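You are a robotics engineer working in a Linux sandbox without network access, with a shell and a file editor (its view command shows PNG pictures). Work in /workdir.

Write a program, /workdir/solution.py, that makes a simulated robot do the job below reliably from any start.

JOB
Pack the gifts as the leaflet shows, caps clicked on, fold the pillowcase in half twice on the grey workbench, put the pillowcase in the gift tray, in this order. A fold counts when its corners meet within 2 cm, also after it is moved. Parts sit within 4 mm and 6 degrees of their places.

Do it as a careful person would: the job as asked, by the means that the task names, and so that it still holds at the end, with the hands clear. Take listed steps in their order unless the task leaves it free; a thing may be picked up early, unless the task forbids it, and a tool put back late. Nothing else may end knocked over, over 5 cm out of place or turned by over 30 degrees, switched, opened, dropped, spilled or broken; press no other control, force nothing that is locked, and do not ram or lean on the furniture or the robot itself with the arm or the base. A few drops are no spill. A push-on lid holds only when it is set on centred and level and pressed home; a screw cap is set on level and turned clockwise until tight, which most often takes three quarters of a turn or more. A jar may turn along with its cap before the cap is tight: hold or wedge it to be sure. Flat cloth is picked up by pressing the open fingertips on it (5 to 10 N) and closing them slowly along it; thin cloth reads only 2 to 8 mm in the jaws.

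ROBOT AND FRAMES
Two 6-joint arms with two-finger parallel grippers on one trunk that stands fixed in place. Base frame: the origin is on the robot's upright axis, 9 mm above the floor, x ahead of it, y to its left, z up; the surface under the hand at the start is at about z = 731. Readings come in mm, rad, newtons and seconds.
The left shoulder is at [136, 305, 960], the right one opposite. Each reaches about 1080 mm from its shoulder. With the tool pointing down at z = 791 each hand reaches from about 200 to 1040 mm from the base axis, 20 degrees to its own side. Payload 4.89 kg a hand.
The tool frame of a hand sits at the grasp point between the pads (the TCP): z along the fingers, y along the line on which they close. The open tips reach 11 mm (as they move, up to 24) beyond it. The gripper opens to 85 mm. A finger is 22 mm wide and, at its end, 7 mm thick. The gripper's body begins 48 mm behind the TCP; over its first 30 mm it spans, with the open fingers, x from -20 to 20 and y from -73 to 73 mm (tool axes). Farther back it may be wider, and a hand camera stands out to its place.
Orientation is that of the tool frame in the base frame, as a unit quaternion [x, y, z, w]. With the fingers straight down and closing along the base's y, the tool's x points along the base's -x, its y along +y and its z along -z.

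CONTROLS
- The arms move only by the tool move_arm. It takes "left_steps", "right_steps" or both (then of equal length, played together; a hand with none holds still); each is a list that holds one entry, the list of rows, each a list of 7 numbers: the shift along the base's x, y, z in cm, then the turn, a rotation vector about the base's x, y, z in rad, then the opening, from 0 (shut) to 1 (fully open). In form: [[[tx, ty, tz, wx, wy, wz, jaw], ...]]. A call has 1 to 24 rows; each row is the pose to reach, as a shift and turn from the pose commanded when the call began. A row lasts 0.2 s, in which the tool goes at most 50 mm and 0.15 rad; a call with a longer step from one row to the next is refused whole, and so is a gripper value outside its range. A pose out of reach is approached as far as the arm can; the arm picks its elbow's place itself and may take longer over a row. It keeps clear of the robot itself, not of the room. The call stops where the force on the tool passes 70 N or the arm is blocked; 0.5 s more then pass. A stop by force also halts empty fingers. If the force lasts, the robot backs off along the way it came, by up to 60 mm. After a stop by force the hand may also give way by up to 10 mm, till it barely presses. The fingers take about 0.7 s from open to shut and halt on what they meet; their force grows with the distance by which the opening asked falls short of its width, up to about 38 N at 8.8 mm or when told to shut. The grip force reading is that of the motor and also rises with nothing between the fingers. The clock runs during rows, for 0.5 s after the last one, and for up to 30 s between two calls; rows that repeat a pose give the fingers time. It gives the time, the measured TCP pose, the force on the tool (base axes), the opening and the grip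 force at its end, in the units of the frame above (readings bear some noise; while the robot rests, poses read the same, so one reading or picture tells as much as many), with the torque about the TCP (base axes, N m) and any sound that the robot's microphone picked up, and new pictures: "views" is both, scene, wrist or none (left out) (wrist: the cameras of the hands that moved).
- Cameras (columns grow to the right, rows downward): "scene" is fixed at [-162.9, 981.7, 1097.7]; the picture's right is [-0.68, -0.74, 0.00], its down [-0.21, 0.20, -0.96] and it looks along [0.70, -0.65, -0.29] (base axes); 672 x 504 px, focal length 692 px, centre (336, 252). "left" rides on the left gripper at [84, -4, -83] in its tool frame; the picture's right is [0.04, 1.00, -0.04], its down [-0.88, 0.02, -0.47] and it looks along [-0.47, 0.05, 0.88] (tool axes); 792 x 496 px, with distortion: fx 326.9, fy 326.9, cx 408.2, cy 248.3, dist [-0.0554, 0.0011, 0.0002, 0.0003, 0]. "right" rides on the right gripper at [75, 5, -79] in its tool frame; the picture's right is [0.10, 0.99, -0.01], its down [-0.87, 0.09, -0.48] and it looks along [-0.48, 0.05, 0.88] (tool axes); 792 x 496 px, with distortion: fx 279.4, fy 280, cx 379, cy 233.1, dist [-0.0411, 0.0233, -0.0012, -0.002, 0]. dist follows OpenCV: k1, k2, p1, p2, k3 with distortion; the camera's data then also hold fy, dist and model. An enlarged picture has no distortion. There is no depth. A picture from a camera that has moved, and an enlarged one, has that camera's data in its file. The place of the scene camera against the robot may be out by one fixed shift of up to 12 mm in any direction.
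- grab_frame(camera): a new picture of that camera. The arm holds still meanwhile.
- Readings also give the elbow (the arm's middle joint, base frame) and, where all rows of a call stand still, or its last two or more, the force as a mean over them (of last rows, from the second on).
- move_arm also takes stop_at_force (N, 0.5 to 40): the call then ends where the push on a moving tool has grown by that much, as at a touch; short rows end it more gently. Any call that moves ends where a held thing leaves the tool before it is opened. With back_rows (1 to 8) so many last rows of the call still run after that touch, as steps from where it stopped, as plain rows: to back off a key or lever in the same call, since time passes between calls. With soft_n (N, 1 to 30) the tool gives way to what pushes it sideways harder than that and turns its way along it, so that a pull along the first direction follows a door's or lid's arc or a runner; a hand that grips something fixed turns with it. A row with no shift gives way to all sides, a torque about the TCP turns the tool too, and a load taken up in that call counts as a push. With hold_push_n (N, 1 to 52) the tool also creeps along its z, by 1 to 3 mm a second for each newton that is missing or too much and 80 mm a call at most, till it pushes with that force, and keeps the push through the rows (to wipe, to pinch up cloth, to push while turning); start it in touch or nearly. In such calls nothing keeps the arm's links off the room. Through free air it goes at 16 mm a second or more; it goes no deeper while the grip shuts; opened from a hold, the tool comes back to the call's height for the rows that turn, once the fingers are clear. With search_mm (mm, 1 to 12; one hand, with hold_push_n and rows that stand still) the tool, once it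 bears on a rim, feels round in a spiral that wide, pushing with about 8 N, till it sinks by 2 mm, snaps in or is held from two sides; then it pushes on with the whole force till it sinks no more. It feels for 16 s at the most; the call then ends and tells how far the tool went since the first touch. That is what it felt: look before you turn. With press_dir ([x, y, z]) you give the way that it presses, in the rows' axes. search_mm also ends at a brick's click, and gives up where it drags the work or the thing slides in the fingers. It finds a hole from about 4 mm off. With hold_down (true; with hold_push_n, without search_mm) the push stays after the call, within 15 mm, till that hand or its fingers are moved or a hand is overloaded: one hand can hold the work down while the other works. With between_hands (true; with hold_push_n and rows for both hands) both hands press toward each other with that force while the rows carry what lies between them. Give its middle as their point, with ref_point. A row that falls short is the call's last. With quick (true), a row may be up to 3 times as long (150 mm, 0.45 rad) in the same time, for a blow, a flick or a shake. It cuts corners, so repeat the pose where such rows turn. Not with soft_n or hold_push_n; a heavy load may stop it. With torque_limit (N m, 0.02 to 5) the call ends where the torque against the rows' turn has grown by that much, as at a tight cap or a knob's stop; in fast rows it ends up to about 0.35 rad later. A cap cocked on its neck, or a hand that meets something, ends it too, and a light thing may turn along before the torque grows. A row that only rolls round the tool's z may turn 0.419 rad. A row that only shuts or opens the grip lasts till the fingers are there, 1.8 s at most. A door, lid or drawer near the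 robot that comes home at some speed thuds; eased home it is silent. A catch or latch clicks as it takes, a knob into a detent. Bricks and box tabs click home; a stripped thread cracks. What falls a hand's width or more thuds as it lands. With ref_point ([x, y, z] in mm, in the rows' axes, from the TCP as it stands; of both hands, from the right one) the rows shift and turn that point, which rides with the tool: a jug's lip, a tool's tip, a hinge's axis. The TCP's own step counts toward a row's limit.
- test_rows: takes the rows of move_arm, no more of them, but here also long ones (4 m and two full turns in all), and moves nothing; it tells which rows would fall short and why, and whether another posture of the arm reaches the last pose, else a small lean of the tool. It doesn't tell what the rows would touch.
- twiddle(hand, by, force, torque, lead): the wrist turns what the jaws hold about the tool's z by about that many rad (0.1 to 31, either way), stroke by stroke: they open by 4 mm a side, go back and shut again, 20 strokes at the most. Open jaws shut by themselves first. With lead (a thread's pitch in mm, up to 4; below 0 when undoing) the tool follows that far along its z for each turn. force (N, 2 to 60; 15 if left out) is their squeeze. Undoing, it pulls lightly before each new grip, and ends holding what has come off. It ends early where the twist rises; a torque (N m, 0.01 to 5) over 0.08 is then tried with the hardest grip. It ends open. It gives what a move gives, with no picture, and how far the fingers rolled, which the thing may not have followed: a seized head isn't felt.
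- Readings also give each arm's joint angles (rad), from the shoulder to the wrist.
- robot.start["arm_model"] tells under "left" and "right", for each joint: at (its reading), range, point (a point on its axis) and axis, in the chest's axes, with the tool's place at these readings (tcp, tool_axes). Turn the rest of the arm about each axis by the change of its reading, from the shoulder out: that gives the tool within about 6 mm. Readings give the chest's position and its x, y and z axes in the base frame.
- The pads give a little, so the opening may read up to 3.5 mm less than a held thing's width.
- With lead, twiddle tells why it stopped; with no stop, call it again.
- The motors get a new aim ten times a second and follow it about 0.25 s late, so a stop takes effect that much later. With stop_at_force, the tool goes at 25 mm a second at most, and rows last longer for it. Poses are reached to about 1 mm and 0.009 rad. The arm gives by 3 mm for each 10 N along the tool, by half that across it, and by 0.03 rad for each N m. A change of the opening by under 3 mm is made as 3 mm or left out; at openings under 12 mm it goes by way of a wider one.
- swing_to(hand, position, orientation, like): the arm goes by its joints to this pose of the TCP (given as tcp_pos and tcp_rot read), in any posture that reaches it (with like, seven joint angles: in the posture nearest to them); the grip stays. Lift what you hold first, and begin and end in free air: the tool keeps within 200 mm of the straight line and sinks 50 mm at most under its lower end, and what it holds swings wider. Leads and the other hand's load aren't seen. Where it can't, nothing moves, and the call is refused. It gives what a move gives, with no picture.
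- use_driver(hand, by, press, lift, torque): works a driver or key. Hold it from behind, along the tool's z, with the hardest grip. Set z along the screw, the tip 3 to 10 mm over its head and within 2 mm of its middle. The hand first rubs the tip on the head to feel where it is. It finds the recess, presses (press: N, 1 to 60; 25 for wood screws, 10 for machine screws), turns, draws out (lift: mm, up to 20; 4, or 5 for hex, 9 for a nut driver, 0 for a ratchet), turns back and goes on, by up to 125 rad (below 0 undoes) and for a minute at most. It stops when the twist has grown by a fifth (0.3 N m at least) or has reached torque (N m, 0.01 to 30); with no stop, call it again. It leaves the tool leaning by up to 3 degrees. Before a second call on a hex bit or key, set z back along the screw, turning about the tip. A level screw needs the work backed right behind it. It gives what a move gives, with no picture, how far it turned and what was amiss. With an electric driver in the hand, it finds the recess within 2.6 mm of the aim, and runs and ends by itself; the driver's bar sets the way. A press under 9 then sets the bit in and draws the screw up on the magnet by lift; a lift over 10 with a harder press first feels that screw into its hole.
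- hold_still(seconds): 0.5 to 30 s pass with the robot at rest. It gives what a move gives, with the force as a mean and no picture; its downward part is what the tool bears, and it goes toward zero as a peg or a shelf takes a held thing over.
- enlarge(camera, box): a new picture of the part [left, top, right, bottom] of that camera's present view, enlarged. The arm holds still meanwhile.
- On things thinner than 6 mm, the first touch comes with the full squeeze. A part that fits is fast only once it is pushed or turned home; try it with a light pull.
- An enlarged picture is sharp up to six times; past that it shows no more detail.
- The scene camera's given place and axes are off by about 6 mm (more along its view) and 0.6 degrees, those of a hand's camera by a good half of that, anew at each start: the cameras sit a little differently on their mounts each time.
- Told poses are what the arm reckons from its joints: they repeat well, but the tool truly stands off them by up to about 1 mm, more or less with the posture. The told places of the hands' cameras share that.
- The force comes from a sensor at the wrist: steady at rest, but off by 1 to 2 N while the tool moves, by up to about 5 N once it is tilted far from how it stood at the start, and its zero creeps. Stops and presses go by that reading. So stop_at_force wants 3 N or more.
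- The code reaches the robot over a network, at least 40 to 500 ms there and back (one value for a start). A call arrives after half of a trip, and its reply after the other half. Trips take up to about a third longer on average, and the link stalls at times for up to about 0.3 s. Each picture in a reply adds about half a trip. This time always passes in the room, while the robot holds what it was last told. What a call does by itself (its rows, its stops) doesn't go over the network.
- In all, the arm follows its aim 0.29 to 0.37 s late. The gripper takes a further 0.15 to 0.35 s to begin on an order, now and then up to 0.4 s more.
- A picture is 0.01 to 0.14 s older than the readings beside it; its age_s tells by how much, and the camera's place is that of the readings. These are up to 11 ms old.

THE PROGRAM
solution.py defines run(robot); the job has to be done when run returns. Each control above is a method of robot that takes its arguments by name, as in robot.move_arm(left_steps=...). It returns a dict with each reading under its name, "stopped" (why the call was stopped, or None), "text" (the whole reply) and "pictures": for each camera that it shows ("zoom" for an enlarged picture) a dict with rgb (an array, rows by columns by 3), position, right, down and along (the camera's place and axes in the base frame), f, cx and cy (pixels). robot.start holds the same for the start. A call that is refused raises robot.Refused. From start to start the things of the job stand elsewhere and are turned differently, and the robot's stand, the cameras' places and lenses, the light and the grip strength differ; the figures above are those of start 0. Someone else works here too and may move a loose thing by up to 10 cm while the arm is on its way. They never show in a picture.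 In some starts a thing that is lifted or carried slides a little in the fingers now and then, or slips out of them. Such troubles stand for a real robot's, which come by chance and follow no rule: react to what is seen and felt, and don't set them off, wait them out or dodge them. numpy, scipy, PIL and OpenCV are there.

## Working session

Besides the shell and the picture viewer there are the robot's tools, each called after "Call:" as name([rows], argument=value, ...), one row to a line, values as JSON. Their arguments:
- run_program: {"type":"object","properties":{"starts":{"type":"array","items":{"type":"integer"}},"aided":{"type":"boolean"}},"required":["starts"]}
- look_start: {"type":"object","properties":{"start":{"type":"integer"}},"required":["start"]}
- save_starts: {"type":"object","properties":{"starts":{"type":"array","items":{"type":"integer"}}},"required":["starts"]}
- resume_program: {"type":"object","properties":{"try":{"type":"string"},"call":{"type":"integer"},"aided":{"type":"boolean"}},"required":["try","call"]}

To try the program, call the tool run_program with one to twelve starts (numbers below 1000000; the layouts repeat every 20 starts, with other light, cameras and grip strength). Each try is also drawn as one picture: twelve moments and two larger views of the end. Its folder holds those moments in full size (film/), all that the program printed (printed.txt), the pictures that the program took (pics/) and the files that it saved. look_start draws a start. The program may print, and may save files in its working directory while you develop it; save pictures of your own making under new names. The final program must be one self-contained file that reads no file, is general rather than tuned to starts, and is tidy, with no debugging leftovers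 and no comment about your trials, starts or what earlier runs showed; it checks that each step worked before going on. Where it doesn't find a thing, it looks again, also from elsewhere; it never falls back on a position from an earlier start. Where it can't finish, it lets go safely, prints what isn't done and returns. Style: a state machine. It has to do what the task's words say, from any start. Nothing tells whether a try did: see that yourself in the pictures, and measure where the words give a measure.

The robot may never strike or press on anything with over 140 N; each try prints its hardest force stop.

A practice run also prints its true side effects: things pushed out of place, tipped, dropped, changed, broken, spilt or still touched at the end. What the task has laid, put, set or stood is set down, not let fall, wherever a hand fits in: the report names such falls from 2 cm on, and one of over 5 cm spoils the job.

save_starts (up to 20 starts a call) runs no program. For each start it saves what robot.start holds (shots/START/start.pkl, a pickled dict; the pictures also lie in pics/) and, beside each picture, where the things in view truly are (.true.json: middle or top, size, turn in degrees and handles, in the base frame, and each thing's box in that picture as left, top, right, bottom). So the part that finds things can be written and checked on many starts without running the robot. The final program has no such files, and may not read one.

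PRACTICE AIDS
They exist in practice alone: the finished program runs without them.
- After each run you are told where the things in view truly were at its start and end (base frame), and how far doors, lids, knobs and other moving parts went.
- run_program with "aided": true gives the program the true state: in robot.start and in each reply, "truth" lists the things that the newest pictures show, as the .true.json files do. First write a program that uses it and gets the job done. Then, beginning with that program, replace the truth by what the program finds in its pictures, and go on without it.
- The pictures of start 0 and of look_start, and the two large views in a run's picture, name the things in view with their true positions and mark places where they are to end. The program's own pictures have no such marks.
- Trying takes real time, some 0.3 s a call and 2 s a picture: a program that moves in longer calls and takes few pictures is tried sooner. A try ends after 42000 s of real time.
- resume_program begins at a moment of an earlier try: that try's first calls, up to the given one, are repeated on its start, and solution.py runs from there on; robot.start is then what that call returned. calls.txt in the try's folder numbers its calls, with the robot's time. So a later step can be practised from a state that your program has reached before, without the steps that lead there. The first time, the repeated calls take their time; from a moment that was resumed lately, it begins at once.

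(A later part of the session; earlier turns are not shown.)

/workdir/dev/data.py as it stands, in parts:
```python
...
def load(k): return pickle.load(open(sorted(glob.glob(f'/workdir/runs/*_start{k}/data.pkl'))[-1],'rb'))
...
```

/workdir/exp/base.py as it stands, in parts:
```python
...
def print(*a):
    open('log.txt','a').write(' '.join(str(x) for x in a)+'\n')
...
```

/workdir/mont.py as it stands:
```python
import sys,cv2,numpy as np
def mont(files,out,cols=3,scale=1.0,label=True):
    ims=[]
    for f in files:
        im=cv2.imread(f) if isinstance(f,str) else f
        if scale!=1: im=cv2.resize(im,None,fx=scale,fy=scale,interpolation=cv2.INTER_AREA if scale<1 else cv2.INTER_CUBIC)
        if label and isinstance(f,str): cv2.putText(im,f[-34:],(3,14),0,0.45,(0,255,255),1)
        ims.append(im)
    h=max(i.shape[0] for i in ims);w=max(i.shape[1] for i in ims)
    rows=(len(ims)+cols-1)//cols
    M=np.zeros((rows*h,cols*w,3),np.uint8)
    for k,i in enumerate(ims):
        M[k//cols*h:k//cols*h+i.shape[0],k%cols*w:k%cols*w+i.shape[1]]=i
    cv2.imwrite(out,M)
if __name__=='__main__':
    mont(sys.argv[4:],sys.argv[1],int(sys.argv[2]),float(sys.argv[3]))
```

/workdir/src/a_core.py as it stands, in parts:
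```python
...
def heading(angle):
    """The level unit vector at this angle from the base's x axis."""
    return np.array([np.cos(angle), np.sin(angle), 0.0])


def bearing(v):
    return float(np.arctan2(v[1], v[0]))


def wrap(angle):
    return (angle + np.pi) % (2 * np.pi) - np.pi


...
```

```bash
cd /workdir && cat src/d_cloth.py dev/h_base.py dev/h_folds.py dev/h_c4.py
```

```text
# ---------------------------------------------------------------- cloth handling

Line = namedtuple("Line", "point angle")       # where a pinch lies, and the direction in which its jaws close
Drape = namedtuple("Drape", "hang touch run hang_tilt tilt")


class Pinch:
    """One or two hands side by side on a pleat; `places` gives each hand's offset along the pleat and its camera's side."""

    def __init__(self, places):
        self.places = places
        self.hands = list(places)

    def poses(self, point, angle, jaw=0.0, tilt=0.0):
        """The hands' poses with the shut fingertips on the line; `tilt` leans the wrists along `angle`."""
        along = heading(angle + np.pi / 2)
        poses = {}
        for hand, (offset, camera_side) in self.places.items():
            rot = Rotation.from_rotvec(along * tilt) * pointing_down(angle - camera_side * np.pi / 2)
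            poses[hand] = Step(point + along * offset - rot.apply(UP * TIP), rot, jaw)
        return poses

    def paths(self, frames):
        poses = [self.poses(*frame) for frame in frames]
        return {hand: [pose[hand] for pose in poses] for hand in self.hands}


def hang_frames(start, end, drape):
    """Lifts a pleat till the cloth hangs free and takes it to where the laying begins."""
    top = start.point + UP * drape.hang
    begin = end.point - heading(end.angle) * drape.run + UP * drape.hang
    turn = wrap(end.angle - start.angle)
    return [(top + (begin - top) * s, start.angle + turn * s, 0.0, drape.hang_tilt * s) for s in np.linspace(0, 1, 5)]


def lay_frames(end, drape, count=16):
    """Lowers hanging cloth on a slant, so that it trails flat behind the pleat."""
    begin = end.point - heading(end.angle) * drape.run + UP * drape.touch
    low = end.point + UP * 13
    return [(begin + (low - begin) * s, end.angle, 0.0, drape.hang_tilt + (drape.tilt - drape.hang_tilt) * s)
            for s in np.linspace(0, 1, count + 1)]


def leave_frames(end, drape, jaw, back, height):
    """Opens the jaws and draws them off the pleat."""
    loose = end.point + UP * 18
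    away = heading(end.angle) * back + UP * 10
    frames = [(loose + away * s, end.angle, jaw, drape.tilt) for s in (0, 0, 0, 1 / 3, 2 / 3, 1)]
    return frames + [(loose + away + UP * 40, end.angle, jaw, drape.tilt), (end.point + UP * height, end.angle, jaw, 0.0)]


EDGE_INSET = 21.0               # from a side edge to the pinches of the first fold
OPEN_INSET, CREASE_INSET = 35.0, 32.0       # the same for the second fold
SPINE_GRIP = 80.0               # from the open edge to where one hand takes the twice folded cloth
LOOK_HEIGHT = 170.0
FoldPlan = namedtuple("FoldPlan", "pinch start end drape")


def plan_frames(plan):
    return (hang_frames(plan.start, plan.end, plan.drape)[::2] + lay_frames(plan.end, plan.drape, 2)[1:]
            + leave_frames(plan.end, plan.drape, 30, 25, LOOK_HEIGHT)[-2:])


def plan_margin(rig, plan, floor):
    """The least margin along a plan; it gives up early once that is under `floor`."""
    least = np.inf
    for frame in reversed(plan_frames(plan)):
        least = min(least, rig.margin(plan.pinch.poses(*frame)))
        if least < floor:
            break
    return least


def second_fold_plan(middle, angle, depth):
    """Halves a strip whose open edge has this middle and direction; the crease lies `depth` to the left."""
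    pinch = Pinch({"right": (-OPEN_INSET, 1), "left": (CREASE_INSET - depth, -1)})
    return FoldPlan(pinch, Line(middle, angle), Line(middle + heading(angle) * 60, angle), Drape(150, 150, 210, 0.5, 0.5))


def spine_pinch():
    return Pinch({"right": (-SPINE_GRIP, 1)})


def first_fold_plan(rig, centre, angle, length, width):
    """Chooses how far to turn and shift the cloth while it hangs, so that both arms can work on both folds."""
    ahead, left = heading(angle), heading(angle + np.pi / 2)
    depth, span = length / 2, width / 2 - EDGE_INSET
    pinch = Pinch({"left": (-span, -1), "right": (span, 1)})
    best, best_score = None, -np.inf
    for run, hang_tilt, back, turn in itertools.product((1.25, 1.1), (0.5, 0.65, 0.8), (20, 0, 35),
                                                        np.radians([66, 58, 74, 50])):
        end_angle = angle + np.pi - turn
        crease, side = heading(end_angle), heading(end_angle + np.pi / 2)
        middle = centre - ahead * back - left * 25
        overhang = back + abs(crease @ ahead) * depth / 2 + abs(side @ ahead) * width / 2 - length / 2 - 5
        cost = max(overhang, 0) + (hang_tilt - 0.5) * 20 + (1.25 - run) * 40
        plan = FoldPlan(pinch, Line(centre, angle + np.pi), Line(middle + crease * depth / 2, end_angle),
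                        Drape(depth + 4, depth + 4, depth * run, hang_tilt, 0.5))
        margin = 30.0
        for stage in (plan, second_fold_plan(middle - crease * depth / 2, end_angle + np.pi / 2, depth)):
            if margin - cost > best_score:
                margin = min(margin, plan_margin(rig, stage, best_score + cost))
        if margin - cost > best_score:
            best, best_score, best_margin = plan, margin - cost, margin
    return best, best_margin


def gather(rig, pinch, line, opening, push, rows, drag=0.0):
    """Presses the open fingertips on the cloth and closes them along it, the hands moving on by `drag`."""
    start = pinch.poses(line.point + UP * (tip_reach(opening) - TIP + 12), line.angle, opening)
    rig.play({hand: [step] for hand, step in start.items()}, stride=25)
    shares = np.arange(1, rows + 1) / rows
    rig.play({hand: [step] * 5 + [Step(step.pos + heading(line.angle) * drag * s, step.rot, opening * (1 - s)) for s in shares]
              for hand, step in start.items()}, hold_push_n=push)
    rig.shift(pinch.hands, UP * (4 + 0.4 * push))


def drape_cloth(rig, plan):
    """Lifts the pinched cloth, lays it down where the plan ends and lets go."""
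    rig.play(plan.pinch.paths(hang_frames(plan.start, plan.end, plan.drape)), stride=25)
    if min(rig.opening(hand) for hand in plan.pinch.hands) < 1:
        raise Slipped("the pillowcase is not in the fingers")
    rig.play(plan.pinch.paths(lay_frames(plan.end, plan.drape)), stride=25)
    rig.play(plan.pinch.paths(leave_frames(plan.end, plan.drape, 28, 25, LOOK_HEIGHT)))


def spread(rig, pinch, line, opening, push, drag=0.0):
    """Presses a pinched pleat down and flattens it by opening the fingertips on the cloth."""
    hand, = pinch.hands
    rig.play({hand: [rig.aim[hand]] * 6}, hold_push_n=push)
    start = rig.aim[hand]
    rig.play({hand: [Step(start.pos + UP * (tip_reach(opening * s) - TIP) + heading(line.angle) * drag * s, start.rot, opening * s)
                     for s in np.linspace(0.2, 1, 12)]})
    rig.shift(pinch.hands, UP * 40)


# ---- dev harness
import time
np.set_printoptions(precision=1, suppress=True, linewidth=170)
def log(*a):
    open('log.txt','a').write(' '.join(str(x) for x in a)+'\n')
class Spy:
    """wraps the robot: logs every call and keeps the truth"""
    def __init__(s,robot):
        s._r=robot; s.start=robot.start; s.Refused=robot.Refused; s.truth={}; s.n=0; s.t0=time.time(); s._take(robot.start); s.sc=robot.start['pictures'].get('scene')
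    def _take(s,r):
        for t in r.get('truth') or []: s.truth[t['name']+('_top' if 'top' in t else '')]=t
    def __getattr__(s,name):
        f=getattr(s._r,name)
        def call(**kw):
            r=f(**kw); s.n+=1; s._take(r)
            hs=[h for h in HANDS if h+'_steps' in kw or kw.get('hand')==h] or (HANDS if name=='hold_still' else [])
            if 'left_tcp_pos' in r:
                opt={k:v for k,v in kw.items() if not k.endswith('_steps')}
                extra={k:v for k,v in r.items() if not k.startswith(('left','right','chest','stopped')) and k not in('text','pictures','truth','time_s','stopped','arm_model')}
                log(f"  [{s.n}] t={r['time_s']} real={time.time()-s.t0:.0f}",opt or '',*[f"{h[0]}:{r[h+'_tcp_pos']} F{r[h+'_contact_force']} T{r[h+'_wrist_torque']} o{r[h+'_opening']} g{r[h+'_gripper_force']}" for h in hs],(r['stopped'] or '')[11:90],extra or '')
            return r
        return call
    def scene_zoom(s,p,half):
        if s.sc is None: s.sc=s.grab_frame(camera='scene')['pictures']['scene']
        c=s.sc; d=np.array(p)-c['position']; z=d@c['along']
        u=c['cx']+c['f']*(d@c['right'])/z; v=c['cy']+c['f']*(d@c['down'])/z; k=half*c['f']/z
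        return s.enlarge(camera='scene',box=[int(b) for b in (max(0,u-k),max(0,v-k*.75),min(671,u+k),min(503,v+k*.75))])
    def corners(s): return np.array(s.truth['pillowcase']['own_corners'])
    def rep(s,tag,o,angle,at=None,half=160,cam=None):
        if cam: s.grab_frame(camera=cam)
        else: s.scene_zoom(o if at is None else at,half)
        t=heading(angle); C=s.corners(); v=np.cross(UP,t); T=s.truth['pillowcase']
        D=np.linalg.norm(C[:,None]-C[None],axis=2)
        log('CL',tag,' '.join('(%d %d %d)'%(round((c-o)@t),round((c-o)@v),round(c[2]-o[2])) for c in C),'top',round(T['top_z']-o[2]),'open',T['lies_open'],'d03 %d d12 %d max %d'%(D[0,3],D[1,2],D.max()))
def fold1(spy,rig):
    T=spy.truth
    zt=T['grey workbench_top']['top'][2]; C=spy.corners(); c=at_height(C.mean(0),zt); a=bearing(C[2]+C[3]-C[0]-C[1])
    plan,m=first_fold_plan(rig,c,a,403,302); log('plan',round(m),round(np.degrees(wrap(plan.end.angle-plan.start.angle))))
    rig.travel(plan.pinch.poses(c+UP*100,plan.start.angle,48),zt+250)
    gather(rig,plan.pinch,plan.start,48,8,1); drape_cloth(rig,plan)
    spy.grab_frame(camera='right')
    return zt,a
def strip_line(spy,zt,off=-2):
    C=spy.corners(); A,B=(C[0]+C[3])/2,(C[1]+C[2])/2
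    if A[0]>B[0]: A,B=B,A
    t=bearing(A-B); return at_height((A+B)/2,zt)+heading(t)*off,t

def fold2(spy,rig,zt,F,n,a0,b0,off,w=75):
    mid,t=strip_line(spy,zt,off)
    plan=second_fold_plan(mid,t,206.5); P=Pinch({'right':(-a0,1),'left':(-b0,-1)}); plan=plan._replace(pinch=P)
    rig.travel(P.poses(mid+UP*130,t,w),zt+100); spy.grab_frame(camera='left'); spy.grab_frame(camera='right')
    gather(rig,P,plan.start,w,F,n)
    rig.play(P.paths([(mid+UP*55,t)]),stride=15,views='wrist')
    C=spy.corners()-mid; v=heading(t+np.pi/2); L=(C[0]+C[3]-C[1]-C[2])@v/2; D=C.sum(0)@heading(t)/2; J=[rig.opening(h) for h in P.hands]
    rig.play(P.paths(hang_frames(plan.start,plan.end,plan.drape)),stride=25)
    rig.play(P.paths(lay_frames(plan.end,plan.drape)),stride=25)
    rig.play(P.paths(leave_frames(plan.end,plan.drape,28,25,LOOK_HEIGHT)))
    spy.rep('f2 L %.0f D %.0f %s'%(L,D,J),plan.end.point,t,cam='right')
    rig.travel({'left':Step(np.array([380,430,zt+300.]),pointing_down(0),85)},zt+200)
    return t
def run(robot):
    spy=Spy(robot); rig=Rig(spy); k=start_number(robot); i=[16,17,18,1028,1068,1088,0,2,7,9,12,14].index(k)
    V=[(14,4,23,152,-2),(14,4,23,152,1),(14,2,30,165,0)][i%3],[(75,25,15),(75,40,15),(85,25,20),(65,25,15)][i%4]
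    log('CL',V)
    zt,a=fold1(spy,rig); t=fold2(spy,rig,zt,*V[0]); w,ca,e=V[1]
    C=at_height(spy.corners().mean(0),zt)
    P=Pinch({'right':(-ca,-1)}); L=Line(C+heading(t)*(e+w/2),t)
    rig.travel(P.poses(L.point+UP*100,t,w),zt+150)
    gather(rig,P,L,w,14,3)
    spy.rep('pinch %.1f'%rig.opening('right'),L.point,t)
    tr=spy.truth['gift tray_top']; ta=np.radians(tr['yaw']); ta=a+wrap(4*(ta-a))/4; o=np.array(tr['top']); f=heading(ta)
    E=Line(o+f*(tr['size'][1]/2-22)+heading(ta+np.pi/2)*(72-e-w/2),ta-np.pi/2)
    beg=E.point-f*150+UP*200; turn=wrap(E.angle-t)
    top=L.point+UP*200+heading(t-np.pi/2)*60
    rig.play(P.paths([(top+(beg-top)*s,t+turn*s) for s in np.linspace(0,1,5)]),stride=25)
    spy.rep('hang %.1f'%rig.opening('right'),beg,E.angle,beg-UP*80,190)
    rig.play(P.paths([(beg+(E.point+UP*10-beg)*s,E.angle) for s in np.linspace(0,1,16)]))
    spy.rep('down',E.point,E.angle,cam='right')
    spread(rig,P,E,w,8)
    rig.travel({'right':Step(o+UP*220+f*20,pointing_down(ta),85)},zt+200)
    spy.rep('tray',E.point,E.angle,cam='right')
```

```bash
cd /workdir && cat dev/h_data.py dev/h_p1.py dev/data.py dev/t_parts.py dev/t_tray.py; ls runs | tail -30; cat last.sh
```

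```text
import pickle
def run(robot):
    spy=Spy(robot); rig=Rig(spy); D=[]
    def shot(h,tag):
        p=spy.grab_frame(camera=h)['pictures'][h]; D.append(dict(tag=tag,hand=h,pic=p,tcp=rig.measured(h).pos,rot=rig.measured(h).rot.as_quat(),jaw=rig.opening(h))); return p
    def zoom(h,tag,c,p,half):
        d=np.array(p)-c['position']; z=d@c['along']; u=c['cx']+c['f']*(d@c['right'])/z; v=c['cy']+c['f']*(d@c['down'])/z; k=half*c['f']/z
        q=spy.enlarge(camera=h,box=[int(b) for b in (max(0,u-k*1.6),max(0,v-k),min(791,u+k*1.6),min(495,v+k))])['pictures']['zoom']
        D.append(dict(tag=tag,hand=h,pic=q,tcp=rig.measured(h).pos,rot=rig.measured(h).rot.as_quat(),jaw=rig.opening(h)))
    for h in HANDS: D.append(dict(tag='start',hand=h,pic=robot.start['pictures'][h],tcp=rig.measured(h).pos,rot=rig.measured(h).rot.as_quat(),jaw=85))
    try:
        for x,y,z,yaw,pitch in [(430,300,1100,0,-0.25),(600,520,1060,-1.57,-0.15),(420,330,980,0,0.1),(600,240,1080,1.57,-0.45)]:
            rig.travel({h:Step(np.array([x,s*y,z*1.]),pointing_down(s*yaw,pitch),85) for h,s in zip(HANDS,(1,-1))},0)
            for h in HANDS: shot(h,'survey')
        T=spy.truth; zt=T['grey workbench_top']['top'][2]; C=spy.corners(); a=bearing(C[2]+C[3]-C[0]-C[1])
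        N=['lavender oil bottle','sleep balm jar','pillow mist bottle','balm lid','white spray cap']
        mid=at_height(np.mean([T[n]['centre'] for n in N],0),zt); tr=T['gift tray_top']; ta=a+wrap(4*(np.radians(tr['yaw'])-a))/4
        holes=at_height(tr['top'],zt)+heading(ta)*tr['size'][1]*0.66
        def view(p,yaw,dist,pitch):
            rot=pointing_down(yaw,pitch); look=rot.apply([-0.47,0,0.88]); return Step(p-look*dist-rot.apply([80,0,-80]),rot,85)
        for dy,pitch in ((0,0.0),(-1.2,0.05),(1.2,0.05),(0,-0.5)):
            for h,p,dist in (('left',mid,350),('right',holes,300)):
                g=view(p,bearing(p-rig.arms[h].base)+dy,dist,pitch); o='right' if h=='left' else 'left'
                m=rig.margin({h:g,o:rig.aim[o]}); log('view',h,dy,pitch,round(m))
                if m>0: rig.travel({h:g},0); c=shot(h,'near')
                if m>0 and h=='right' and dy==0: zoom(h,'holes',c,holes+UP*20,80)
        rig.travel({'right':view(np.array(tr['top']),ta,400,-0.4)},0); shot('right','tray')
        for n in N:
            t=T[n]; p=at_height(t['centre'],t['foot_top_z'][1]+45); p[2]=max(p[2],zt+140)
            rig.travel({'left':Step(p,pointing_down(bearing(p-rig.arms['left'].base)),85)},zt+170); c=shot('left','pre '+n)
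        if 'gift set leaflet' in T and int(zt)%3==0:
            L=np.array(T['gift set leaflet']['centre']); rig.travel({'left':Step(at_height(L-heading(a)*330,zt+250),pointing_down(a,0.6),85)},zt+250); c=shot('left','leaflet'); zoom('left','leaflet',c,L-UP*50+heading(a+np.pi/2)*100,70)
    finally:
        pickle.dump(dict(D=D,truth=spy.truth),open('data.pkl','wb'))

import pickle
def run(robot):
    spy=Spy(robot); rig=Rig(spy); D=[]; T=spy.truth
    def shot(h,tag):
        p=spy.grab_frame(camera=h)['pictures'][h]; D.append(dict(tag=tag,hand=h,pic=p,tcp=rig.measured(h).pos,rot=rig.measured(h).rot.as_quat(),jaw=rig.opening(h),truth=dict(T))); return p
    def zoom(h,tag,c,p,half):
        d=np.array(p)-c['position']; z=d@c['along']; u=c['cx']+c['f']*(d@c['right'])/z; v=c['cy']+c['f']*(d@c['down'])/z; k=half*c['f']/z
        q=spy.enlarge(camera=h,box=[int(b) for b in (max(0,u-k*1.6),max(0,v-k),min(791,u+k*1.6),min(495,v+k))])['pictures']['zoom']
        D.append(dict(tag=tag,hand=h,pic=q,tcp=rig.measured(h).pos,rot=rig.measured(h).rot.as_quat(),jaw=rig.opening(h),truth=dict(T)))
    try:
        rig.travel({'right':Step(np.array([560,-200,1050.]),pointing_down(0),85)},0); shot('right','a')
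        zt=T['grey workbench_top']['top'][2]; a=np.radians(T['gift tray']['yaw']+90); s=T['gift tray_top']['size'][1]/247.3
        tc=at_height(T['gift tray']['centre'],zt); f,l=heading(a),heading(a+np.pi/2); relay=tc+l*165-f*30
        P={'lavender oil bottle':(31,80,44,-71.3),'sleep balm jar':(49,45,45,0),'pillow mist bottle':(37,104,64,71.3),'balm lid':(49,16,25,0),'white spray cap':(25,28,32,71.3)}
        park={'left':Step(np.array([420,400,zt+300.]),pointing_down(0),85),'right':Step(np.array([420,-500,zt+300.]),pointing_down(0),85)}
        for n,(dia,hgt,g,side) in P.items():
            t=T[n]; foot=at_height(t['centre'],t['foot_top_z'][0]); log('PART',n)
            def pick(h,yaw):
                for _ in range(4):
                    rig.travel({h:Step(at_height(T[n]['centre'],zt+g+80),pointing_down(yaw),dia*s+20)},zt+160); spy.grab_frame(camera=h)
                    foot=at_height(T[n]['centre'],T[n]['foot_top_z'][0]); rig.move(h,foot+UP*(g+70))
                    rig.move(h,foot+UP*g); rig.move(h,jaw=0)
                    try:
                        rig.shift([h],UP*140)
                        if rig.opening(h)>5: return
                    except Slipped: log('TR SLIP')
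            rig.travel({'right':park['right']},zt+200); pick('left',a)
            rig.travel({'left':Step(relay+UP*(g+6),pointing_down(a),0)},zt+140+g)
            rig.move('left',relay+UP*(g-5),stride=1.5,stop_at_force=4); rig.move('left',jaw=dia*s+20); rig.shift(['left'],UP*80)
            rig.travel({'left':park['left']},zt+200)
            rot=pointing_down(a+np.pi/2+np.pi+0.0,-1.45)
            g0=Step(relay+UP*(hgt/2+95)-l*130-rot.apply([80,0,-80])*0,pointing_down(a,0.75),85); g0=g0._replace(pos=at_height(relay-f*70,zt+70))
            log('margin',rig.margin({'right':g0}))
            rig.travel({'right':g0},zt+200); c=shot('right','side0 '+n); zoom('right','side '+n,c,relay+UP*hgt/2,hgt/2+14); log('TR relay',np.array(T[n]['centre'])-relay,T[n]['tilt'])
            yaw=a+(np.pi/4 if n=='sleep balm jar' else np.pi/2)
            pick('right',a+np.pi/2)
            hole=tc+(f*126.3+l*side)*s; capping=hgt<30
            z0={'balm lid':49,'white spray cap':108}.get(n,24)*s
            rig.travel({'right':Step(hole+UP*(z0+g+6),pointing_down(yaw),0)},zt+140+g); shot('right','held '+n)
            z1={'balm lid':30,'white spray cap':75}.get(n,0)*s
            rig.move('right',hole+UP*(z1+g),stride=2,stop_at_force=5); log('foot',rig.measured('right').pos[2]-g-zt)
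            rig.play({'right':[rig.aim['right']]*8},hold_push_n=48 if capping else 5); log('foot',rig.measured('right').pos[2]-g-zt,[x for x in rig.reading['text'].split('\n') if not x.startswith(('left','right','chest'))])
            rig.move('right',jaw=dia*s+8); rig.shift(['right'],UP*70); c=shot('right','after0 '+n); zoom('right','after '+n,c,hole+UP*z0,50); log('TR end',np.array(T[n]['centre'])-hole,T[n]['tilt'],np.array(T[n]['foot_top_z'])-zt)
    finally:
        pickle.dump(dict(D=D,truth=spy.truth),open('parts.pkl','wb'))
import pickle,glob,numpy as np,cv2,sys
sys.path.insert(0,'/workdir')
from mont import mont
np.set_printoptions(precision=1, suppress=True, linewidth=170)
def load(k): return pickle.load(open(sorted(glob.glob(f'/workdir/runs/*_start{k}/data.pkl'))[-1],'rb'))
for _f in sorted(glob.glob('/workdir/src/[a-c]_*.py')): exec(compile(open(_f).read(),_f,'exec'))
def views_of(d,mounts,sel=lambda x:True):
    out=[]
    for x in d['D']:
        if sel(x):
            v=View(x['pic'],Step(x['tcp'],Rotation.from_quat(x['rot']),x['jaw']),mounts[x['hand']]); v.tag=x['tag']; v.hand=x['hand']; out.append(v)
    return out

def setup(k):
    d=load(k); cams={h:Camera() for h in HANDS}
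    for h,m in pickle.load(open(f'/workdir/exp/mount{k}.pkl','rb')).items(): cams[h].mount=m
    V=views_of(d,cams)
    for h in HANDS: balance([v for v in V if v.hand==h and v.tag=='survey'],cams[h],Chart((720,0,740),0,(440,1000),8))
    return d['truth'],V,d['truth']['grey workbench_top']['top'][2]
exec(open('/workdir/dev/data.py').read())
import time
cv2.setNumThreads(1)
for k in map(int,sys.argv[2:]):
    T,V,zt=setup(k); t=time.time(); s=T['gift tray']['size'][1]/335
    N=[v for v in V if v.hand=='left' and v.tag in sys.argv[1].split(',')]; found=[]; out=[]
    B=Bench([v for v in V if v.tag in ('survey','near')],Chart((640,0,zt),0,(840,1700),4))
    for kind in (MIST,JAR,OIL,LID,CAP):
        p,sc=spot_part(N,Part(kind,s,np.zeros(3),UP),B,found); tt=T[kind.name]
        found.append(p); e=p.middle-tt['centre']
        out.append('%s %4.1f %4.1f t%3d/%-2d %.2f'%(kind.name.split()[-2][:2],np.hypot(*e[:2]),e[2],np.degrees(p.tilt),tt['tilt'],sc)+('!' if np.linalg.norm(e)>4 else ' '))
    out=[o for o in out if '!' in o or 't  0/0' not in o and 't  1/0' not in o and 't17' not in o or float(o[-5:-1])<0.5]
    print(k,*out,'%.0fs'%(time.time()-t),flush=True)
exec(open('/workdir/dev/data.py').read())
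import time
for k in map(int,sys.argv[1:]):
    T,V,zt=setup(k); t=time.time()
    g=spot_tray([v for v in V if v.tag=='survey'],Chart((620,0,zt+33),0,(900,1600),5))
    N=[v for v in V if v.hand=='right' and v.tag in('near','tray')]
    tr,sup=fit_tray(N[-3:],g); c=at_height(T['gift tray']['centre'],zt); s=T['gift tray']['size'][1]/335
    H=[v for v in V if v.tag=='holes']; out=[]
    for slot,kind in zip((-1,0,1),GIFTS):
        r=[fit_hole(H,tr,slot,kk) for kk in GIFTS]; p=r[slot+1][0]-tr.point(HOLE_ROW,slot*HOLE_PITCH,INSERT_TOP)
        out+=[np.array([p@heading(tr.angle),p@heading(tr.angle+np.pi/2),p[2]]),''.join(str(int(x[1]*9.9)) for x in r)]
    print(k,np.round(g.centre-c)[:2],tr.centre-c,'%.1f %.3f sup %.2f'%(np.degrees(tr.angle)-90-T['gift tray']['yaw'],tr.scale-s,sup),*out,'ps %.3f'%(T['pillow mist bottle']['size'][2]/104-s))
024_start2001
024_start2002
024_start2003
024_start2004
024_start2005
024_start2006
024_start2007
024_start2008
024_start2009
025_start2010
025_start2011
025_start2012
025_start2013
025_start2014
025_start2015
025_start2016
025_start2017
025_start2018
025_start2019
026_start2000
026_start2008
027_start2000
027_start2004
027_start2020
027_start2024
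027_start2040
027_start2044
028_start2000
028_start2060
028_start2080
#!/bin/bash
# usage: last.sh nruns cols scale [picgrep] [loggrep]
cd /workdir; date; fs=""
for d in $(ls -d runs/* | sort -V | tail -${1:-1}); do echo $d; tail -5 $d/printed.txt | cut -c1-300; cat $d/log.txt | grep -E "${5:-.}" | cut -c1-240; fs="$fs $(ls $d/pics/*.png | grep -v 000_ | grep -E "${4:-png}")"; done
python3 mont.py v/a.jpg ${2:-3} ${3:-0.6} $fs
```

View /workdir/start0/pics/000_scene.png

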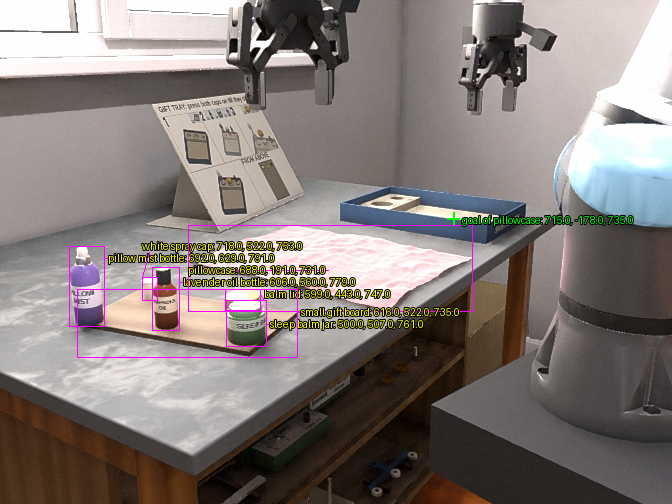

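```bash
cd /workdir && cat > dev/t_leaf.py <<'E'
exec(open('/workdir/dev/data.py').read())
fs=[]
for k in range(2000,2020):
    d=load(k)
    L=[x for x in d['D'] if x['tag']=='leaflet']
    if L:
        for j,x in enumerate(L):
            f=f'v/leaf{k}_{j}.png'; cv2.imwrite(f,x['pic']['rgb'][...,::-1]); fs.append(f)
print(fs)
E
python3 dev/t_leaf.py; python3 mont.py v/a.jpg 3 0.6 $(ls v/leaf*_0.png | head -6)
```

```text
['v/leaf2004_0.png', 'v/leaf2004_1.png', 'v/leaf2008_0.png', 'v/leaf2008_1.png', 'v/leaf2009_0.png', 'v/leaf2009_1.png', 'v/leaf2014_0.png', 'v/leaf2014_1.png', 'v/leaf2017_0.png', 'v/leaf2017_1.png']
```

View /workdir/v/a.jpg

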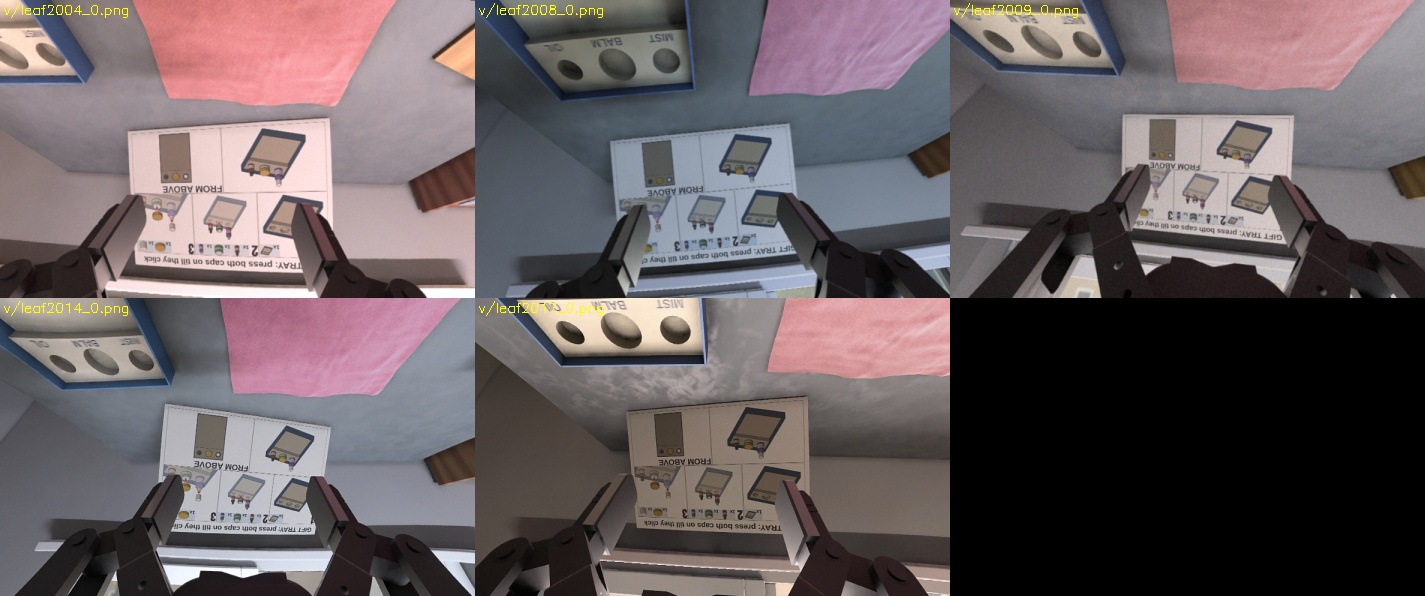

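```bash
cd /workdir && cat > /tmp/t.py <<'E'
exec(open('/workdir/dev/data.py').read())
for k in range(2000,2020):
    T=load(k)['truth']; C=np.array(T['pillowcase']['own_corners']); c=C.mean(0); a=bearing(C[2]+C[3]-C[0]-C[1])
    b=T['grey workbench_top']; ba=a+wrap(4*(np.radians(b['yaw'])-a))/4; f,l=heading(ba),heading(ba+np.pi/2)
    rel=lambda p:np.round([(np.array(p)-c)@f,(np.array(p)-c)@l]).astype(int)
    tr=T['gift tray']; L=T.get('gift set leaflet')
    print(k,'c',c[:2].round(),'ba %d'%np.degrees(ba),'ca %d'%np.degrees(a-ba),'bench',rel(b['top']),np.round(b['size'][:2]),'tray',rel(tr['centre']),'%d'%np.degrees(wrap(4*(np.radians(tr['yaw'])-ba))/4),'leaf',rel(L['centre']),'%d'%np.degrees(wrap(4*(np.radians(L['yaw'])-ba))/4),np.round(L['size']),'board',rel(T['small gift board']['centre']))
print([n for n in T]); print(T['small gift board'])
E
python3 /tmp/t.py; grep -n "" runs/028_start2000/log.txt | sed -n 1,30p | cut -c1-200
```

```text
2000 c [683. 194.] ba 13 ca -1 bench [179 -35] [1190.  800.] tray [ -20 -369] 0 leaf [ 417 -215] 10 [400. 184. 253.] board [ 14 335]
2001 c [634. -62.] ba 0 ca -1 bench [178 -34] [1190.  800.] tray [ -17 -368] 0 leaf [376  -6] 4 [403. 185. 254.] board [-13 331]
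2002 c [514. -59.] ba -7 ca -1 bench [179 -34] [1190.  800.] tray [ -17 -369] 0 leaf [402 -69] -20 [414. 190. 261.] board [-57 321]
2003 c [554.  -9.] ba 0 ca -1 bench [178 -32] [1190.  800.] tray [ -15 -368] 0 leaf [ 404 -119] -9 [449. 206. 284.] board [  9 326]
2004 c [572.  46.] ba 1 ca -1 bench [179 -33] [1190.  800.] tray [ -16 -369] 0 leaf [372 -49] 9 [436. 200. 275.] board [-11 344]
2005 c [639.  -6.] ba -8 ca -1 bench [179 -33] [1190.  800.] tray [ -16 -368] 0 leaf [393 -72] 7 [399. 183. 252.] board [-31 315]
2006 c [596. -90.] ba -10 ca -1 bench [178 -34] [1190.  800.] tray [ -17 -369] 0 leaf [404 -80] -15 [408. 187. 258.] board [-10 317]
2007 c [692. -95.] ba -8 ca -1 bench [178 -34] [1190.  800.] tray [ -17 -368] 0 leaf [ 383 -253] 9 [438. 201. 277.] board [ 25 335]
2008 c [607. 134.] ba 3 ca -1 bench [179 -33] [1190.  800.] tray [ -16 -368] 0 leaf [ 407 -256] 1 [449. 206. 284.] board [-30 317]
2009 c [ 686. -136.] ba -14 ca -1 bench [178 -34] [1190.  800.] tray [ -19 -368] 0 leaf [400 -98] 4 [434. 199. 274.] board [-18 333]
2010 c [606. -22.] ba -8 ca 0 bench [179 -32] [1190.  800.] tray [ -14 -369] 0 leaf [ 409 -162] -13 [396. 182. 250.] board [-18 336]
2011 c [680. 136.] ba 12 ca -1 bench [178 -34] [1190.  800.] tray [ -18 -368] 0 leaf [ 422 -252] 0 [411. 189. 260.] board [-28 338]
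2012 c [ 598. -163.] ba -14 ca 0 bench [179 -33] [1190.  800.] tray [ -15 -369] 0 leaf [387 -64] 0 [427. 196. 270.] board [-25 308]
2013 c [610. 150.] ba 13 ca -1 bench [179 -33] [1190.  800.] tray [ -17 -368] 0 leaf [ 384 -204] -9 [436. 200. 276.] board [-31 357]
2014 c [686. 163.] ba 13 ca -1 bench [178 -35] [1190.  800.] tray [ -18 -368] 0 leaf [ 370 -133] -13 [423. 194. 267.] board [-27 356]
2015 c [623.  51.] ba -6 ca -1 bench [179 -34] [1190.  800.] tray [ -18 -368] 0 leaf [ 375 -187] 15 [405. 186. 256.] board [-21 337]
2016 c [603.  -7.] ba -10 ca -1 bench [178 -33] [1190.  800.] tray [ -15 -368] 0 leaf [ 358 -186] 12 [403. 185. 255.] board [-37 316]
2017 c [598.  82.] ba 7 ca -1 bench [179 -32] [1190.  800.] tray [ -15 -369] 0 leaf [ 389 -244] 9 [403. 185. 255.] board [-58 334]
2018 c [540.  16.] ba 0 ca -1 bench [179 -34] [1190.  800.] tray [ -17 -368] 0 leaf [369 -97] 18 [448. 206. 283.] board [-31 307]
2019 c [572.  70.] ba 4 ca -1 bench [179 -34] [1190.  800.] tray [ -17 -369] 0 leaf [ 415 -257] 7 [420. 193. 265.] board [-17 277]
['pillow mist bottle', 'sleep balm jar', 'lavender oil bottle', 'white spray cap', 'balm lid', 'pillowcase', 'grey workbench_top', 'gift tray_top', 'small gift board', 'gift tray', 'gift set leaflet']
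{'name': 'small gift board', 'centre': [530.0, 344.0, 734.0], 'size': [145.0, 260.0, 8.0], 'yaw': -90.0, 'tilt': 0, 'foot_top_z': [730.0, 738.0]}
1:  [1] t=1.9 real=1  r:[559.5, -199.2, 1050.0] F[-0.1, 0.7, -0.3] T[-0.11, -0.02, 0.0] o85.2 g0.1  
2:PART lavender oil bottle
3:  [3] t=4.7 real=4  r:[419.8, -499.4, 1030.8] F[0.2, 0.5, -0.2] T[-0.09, 0.03, 0.01] o85.2 g0.0  
4:  [4] t=6.6 real=5  l:[606.0, 559.9, 855.2] F[-0.1, -0.1, 0.6] T[0.02, 0.0, -0.01] o51.1 g0.0  
5:  [6] t=7.7 real=6  l:[605.9, 560.3, 853.1] F[0.1, 0.0, 0.3] T[0.01, 0.01, 0.01] o51.1 g0.0  
6:  [7] t=8.8 real=7  l:[605.6, 559.6, 783.3] F[-0.1, -0.4, 0.6] T[0.04, -0.02, 0.01] o51.1 g0.1  
7:  [8] t=10.9 real=9  l:[605.6, 559.9, 783.5] F[0.0, -0.4, 0.5] T[0.05, 0.01, 0.01] o29.5 g26.4  
8:  [9] t=12.4 real=11  l:[605.2, 559.6, 923.6] F[0.1, -0.2, -0.8] T[0.04, 0.01, 0.0] o29.5 g26.1  
9:  [10] t=17.1 real=15  l:[683.8, -16.2, 781.0] F[0.0, 0.3, -0.4] T[-0.04, 0.01, 0.01] o29.5 g26.5  
10:  [11] t=19.1 real=17 {'stop_at_force': 4} l:[684.0, -16.0, 775.3] F[0.3, -0.2, 0.7] T[0.04, 0.05, 0.01] o29.5 g26.1 row 7 (left hand): the force on the tool changed by as much as was asked; the c 
11:  [12] t=20.6 real=18  l:[684.0, -16.0, 775.4] F[0.5, -0.2, 0.4] T[0.03, 0.08, 0.01] o51.6 g0.1  
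12:  [13] t=21.7 real=19  l:[683.3, -15.7, 854.9] F[0.5, -0.3, -0.3] T[0.04, 0.07, 0.01] o51.6 g0.1  
13:  [14] t=25.4 real=21  l:[419.2, 400.1, 1030.9] F[0.2, -0.9, -0.2] T[0.12, 0.04, 0.0] o85.2 g0.0  
14:margin 295.1480774247128
15:  [15] t=29.3 real=24  r:[616.0, -32.8, 800.6] F[-0.9, 0.9, 0.3] T[-0.08, -0.03, -0.06] o85.2 g0.1  
16:TR relay [ 1.   0.2 40. ] 0
17:  [18] t=34.1 real=28  r:[684.7, -15.4, 855.1] F[-0.6, -0.4, 0.6] T[0.08, -0.07, 0.0] o51.1 g0.1  
18:  [20] t=35.2 real=29  r:[684.8, -15.6, 845.0] F[-0.1, -0.3, 0.5] T[0.03, -0.01, 0.02] o51.1 g0.0  
19:  [21] t=36.3 real=30  r:[684.5, -15.3, 774.6] F[-0.7, 0.4, 0.8] T[-0.07, -0.11, 0.03] o51.1 g0.1  
20:  [22] t=38.2 real=31  r:[684.4, -15.4, 774.7] F[-0.1, 0.2, 0.8] T[-0.03, -0.02, 0.01] o29.5 g27.2  
21:  [23] t=39.6 real=33  r:[684.4, -15.6, 913.0] F[-0.2, -0.3, -0.5] T[0.03, -0.01, 0.0] o0.0 g21.9 row 4 (right hand): the held thing left the tool; the commanded pose is now the 
22:TR SLIP
23:  [24] t=41.5 real=34  r:[685.2, -16.1, 855.5] F[0.3, -0.3, 0.1] T[0.06, 0.02, 0.03] o50.9 g0.1  
24:  [26] t=42.6 real=35  r:[684.8, -15.5, 844.9] F[-0.2, -0.2, 0.3] T[0.02, -0.04, 0.01] o50.9 g0.0  
25:  [27] t=43.7 real=36  r:[684.7, -15.9, 774.7] F[-0.3, 0.1, 0.2] T[-0.03, -0.06, 0.02] o50.9 g0.1  
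26:  [28] t=45.8 real=38  r:[684.8, -16.0, 774.8] F[-0.5, 0.0, 0.5] T[-0.02, -0.05, 0.02] o29.5 g26.6  
27:  [29] t=47.3 real=39  r:[684.5, -16.4, 914.7] F[0.1, 0.1, -1.0] T[-0.03, 0.0, 0.01] o29.5 g26.5  
28:  [30] t=50.4 real=43  r:[892.6, -207.7, 805.5] F[0.2, -0.3, -0.1] T[0.04, 0.03, 0.01] o29.5 g26.7  
29:  [32] t=54.2 real=48 {'stop_at_force': 5} r:[892.2, -207.9, 780.6] F[-0.1, 0.0, 0.9] T[-0.02, -0.04, 0.01] o29.5 g26.4 row 15 (right hand): the force on the tool changed by as much as was asked; t
30:foot 5.600000000000023
```

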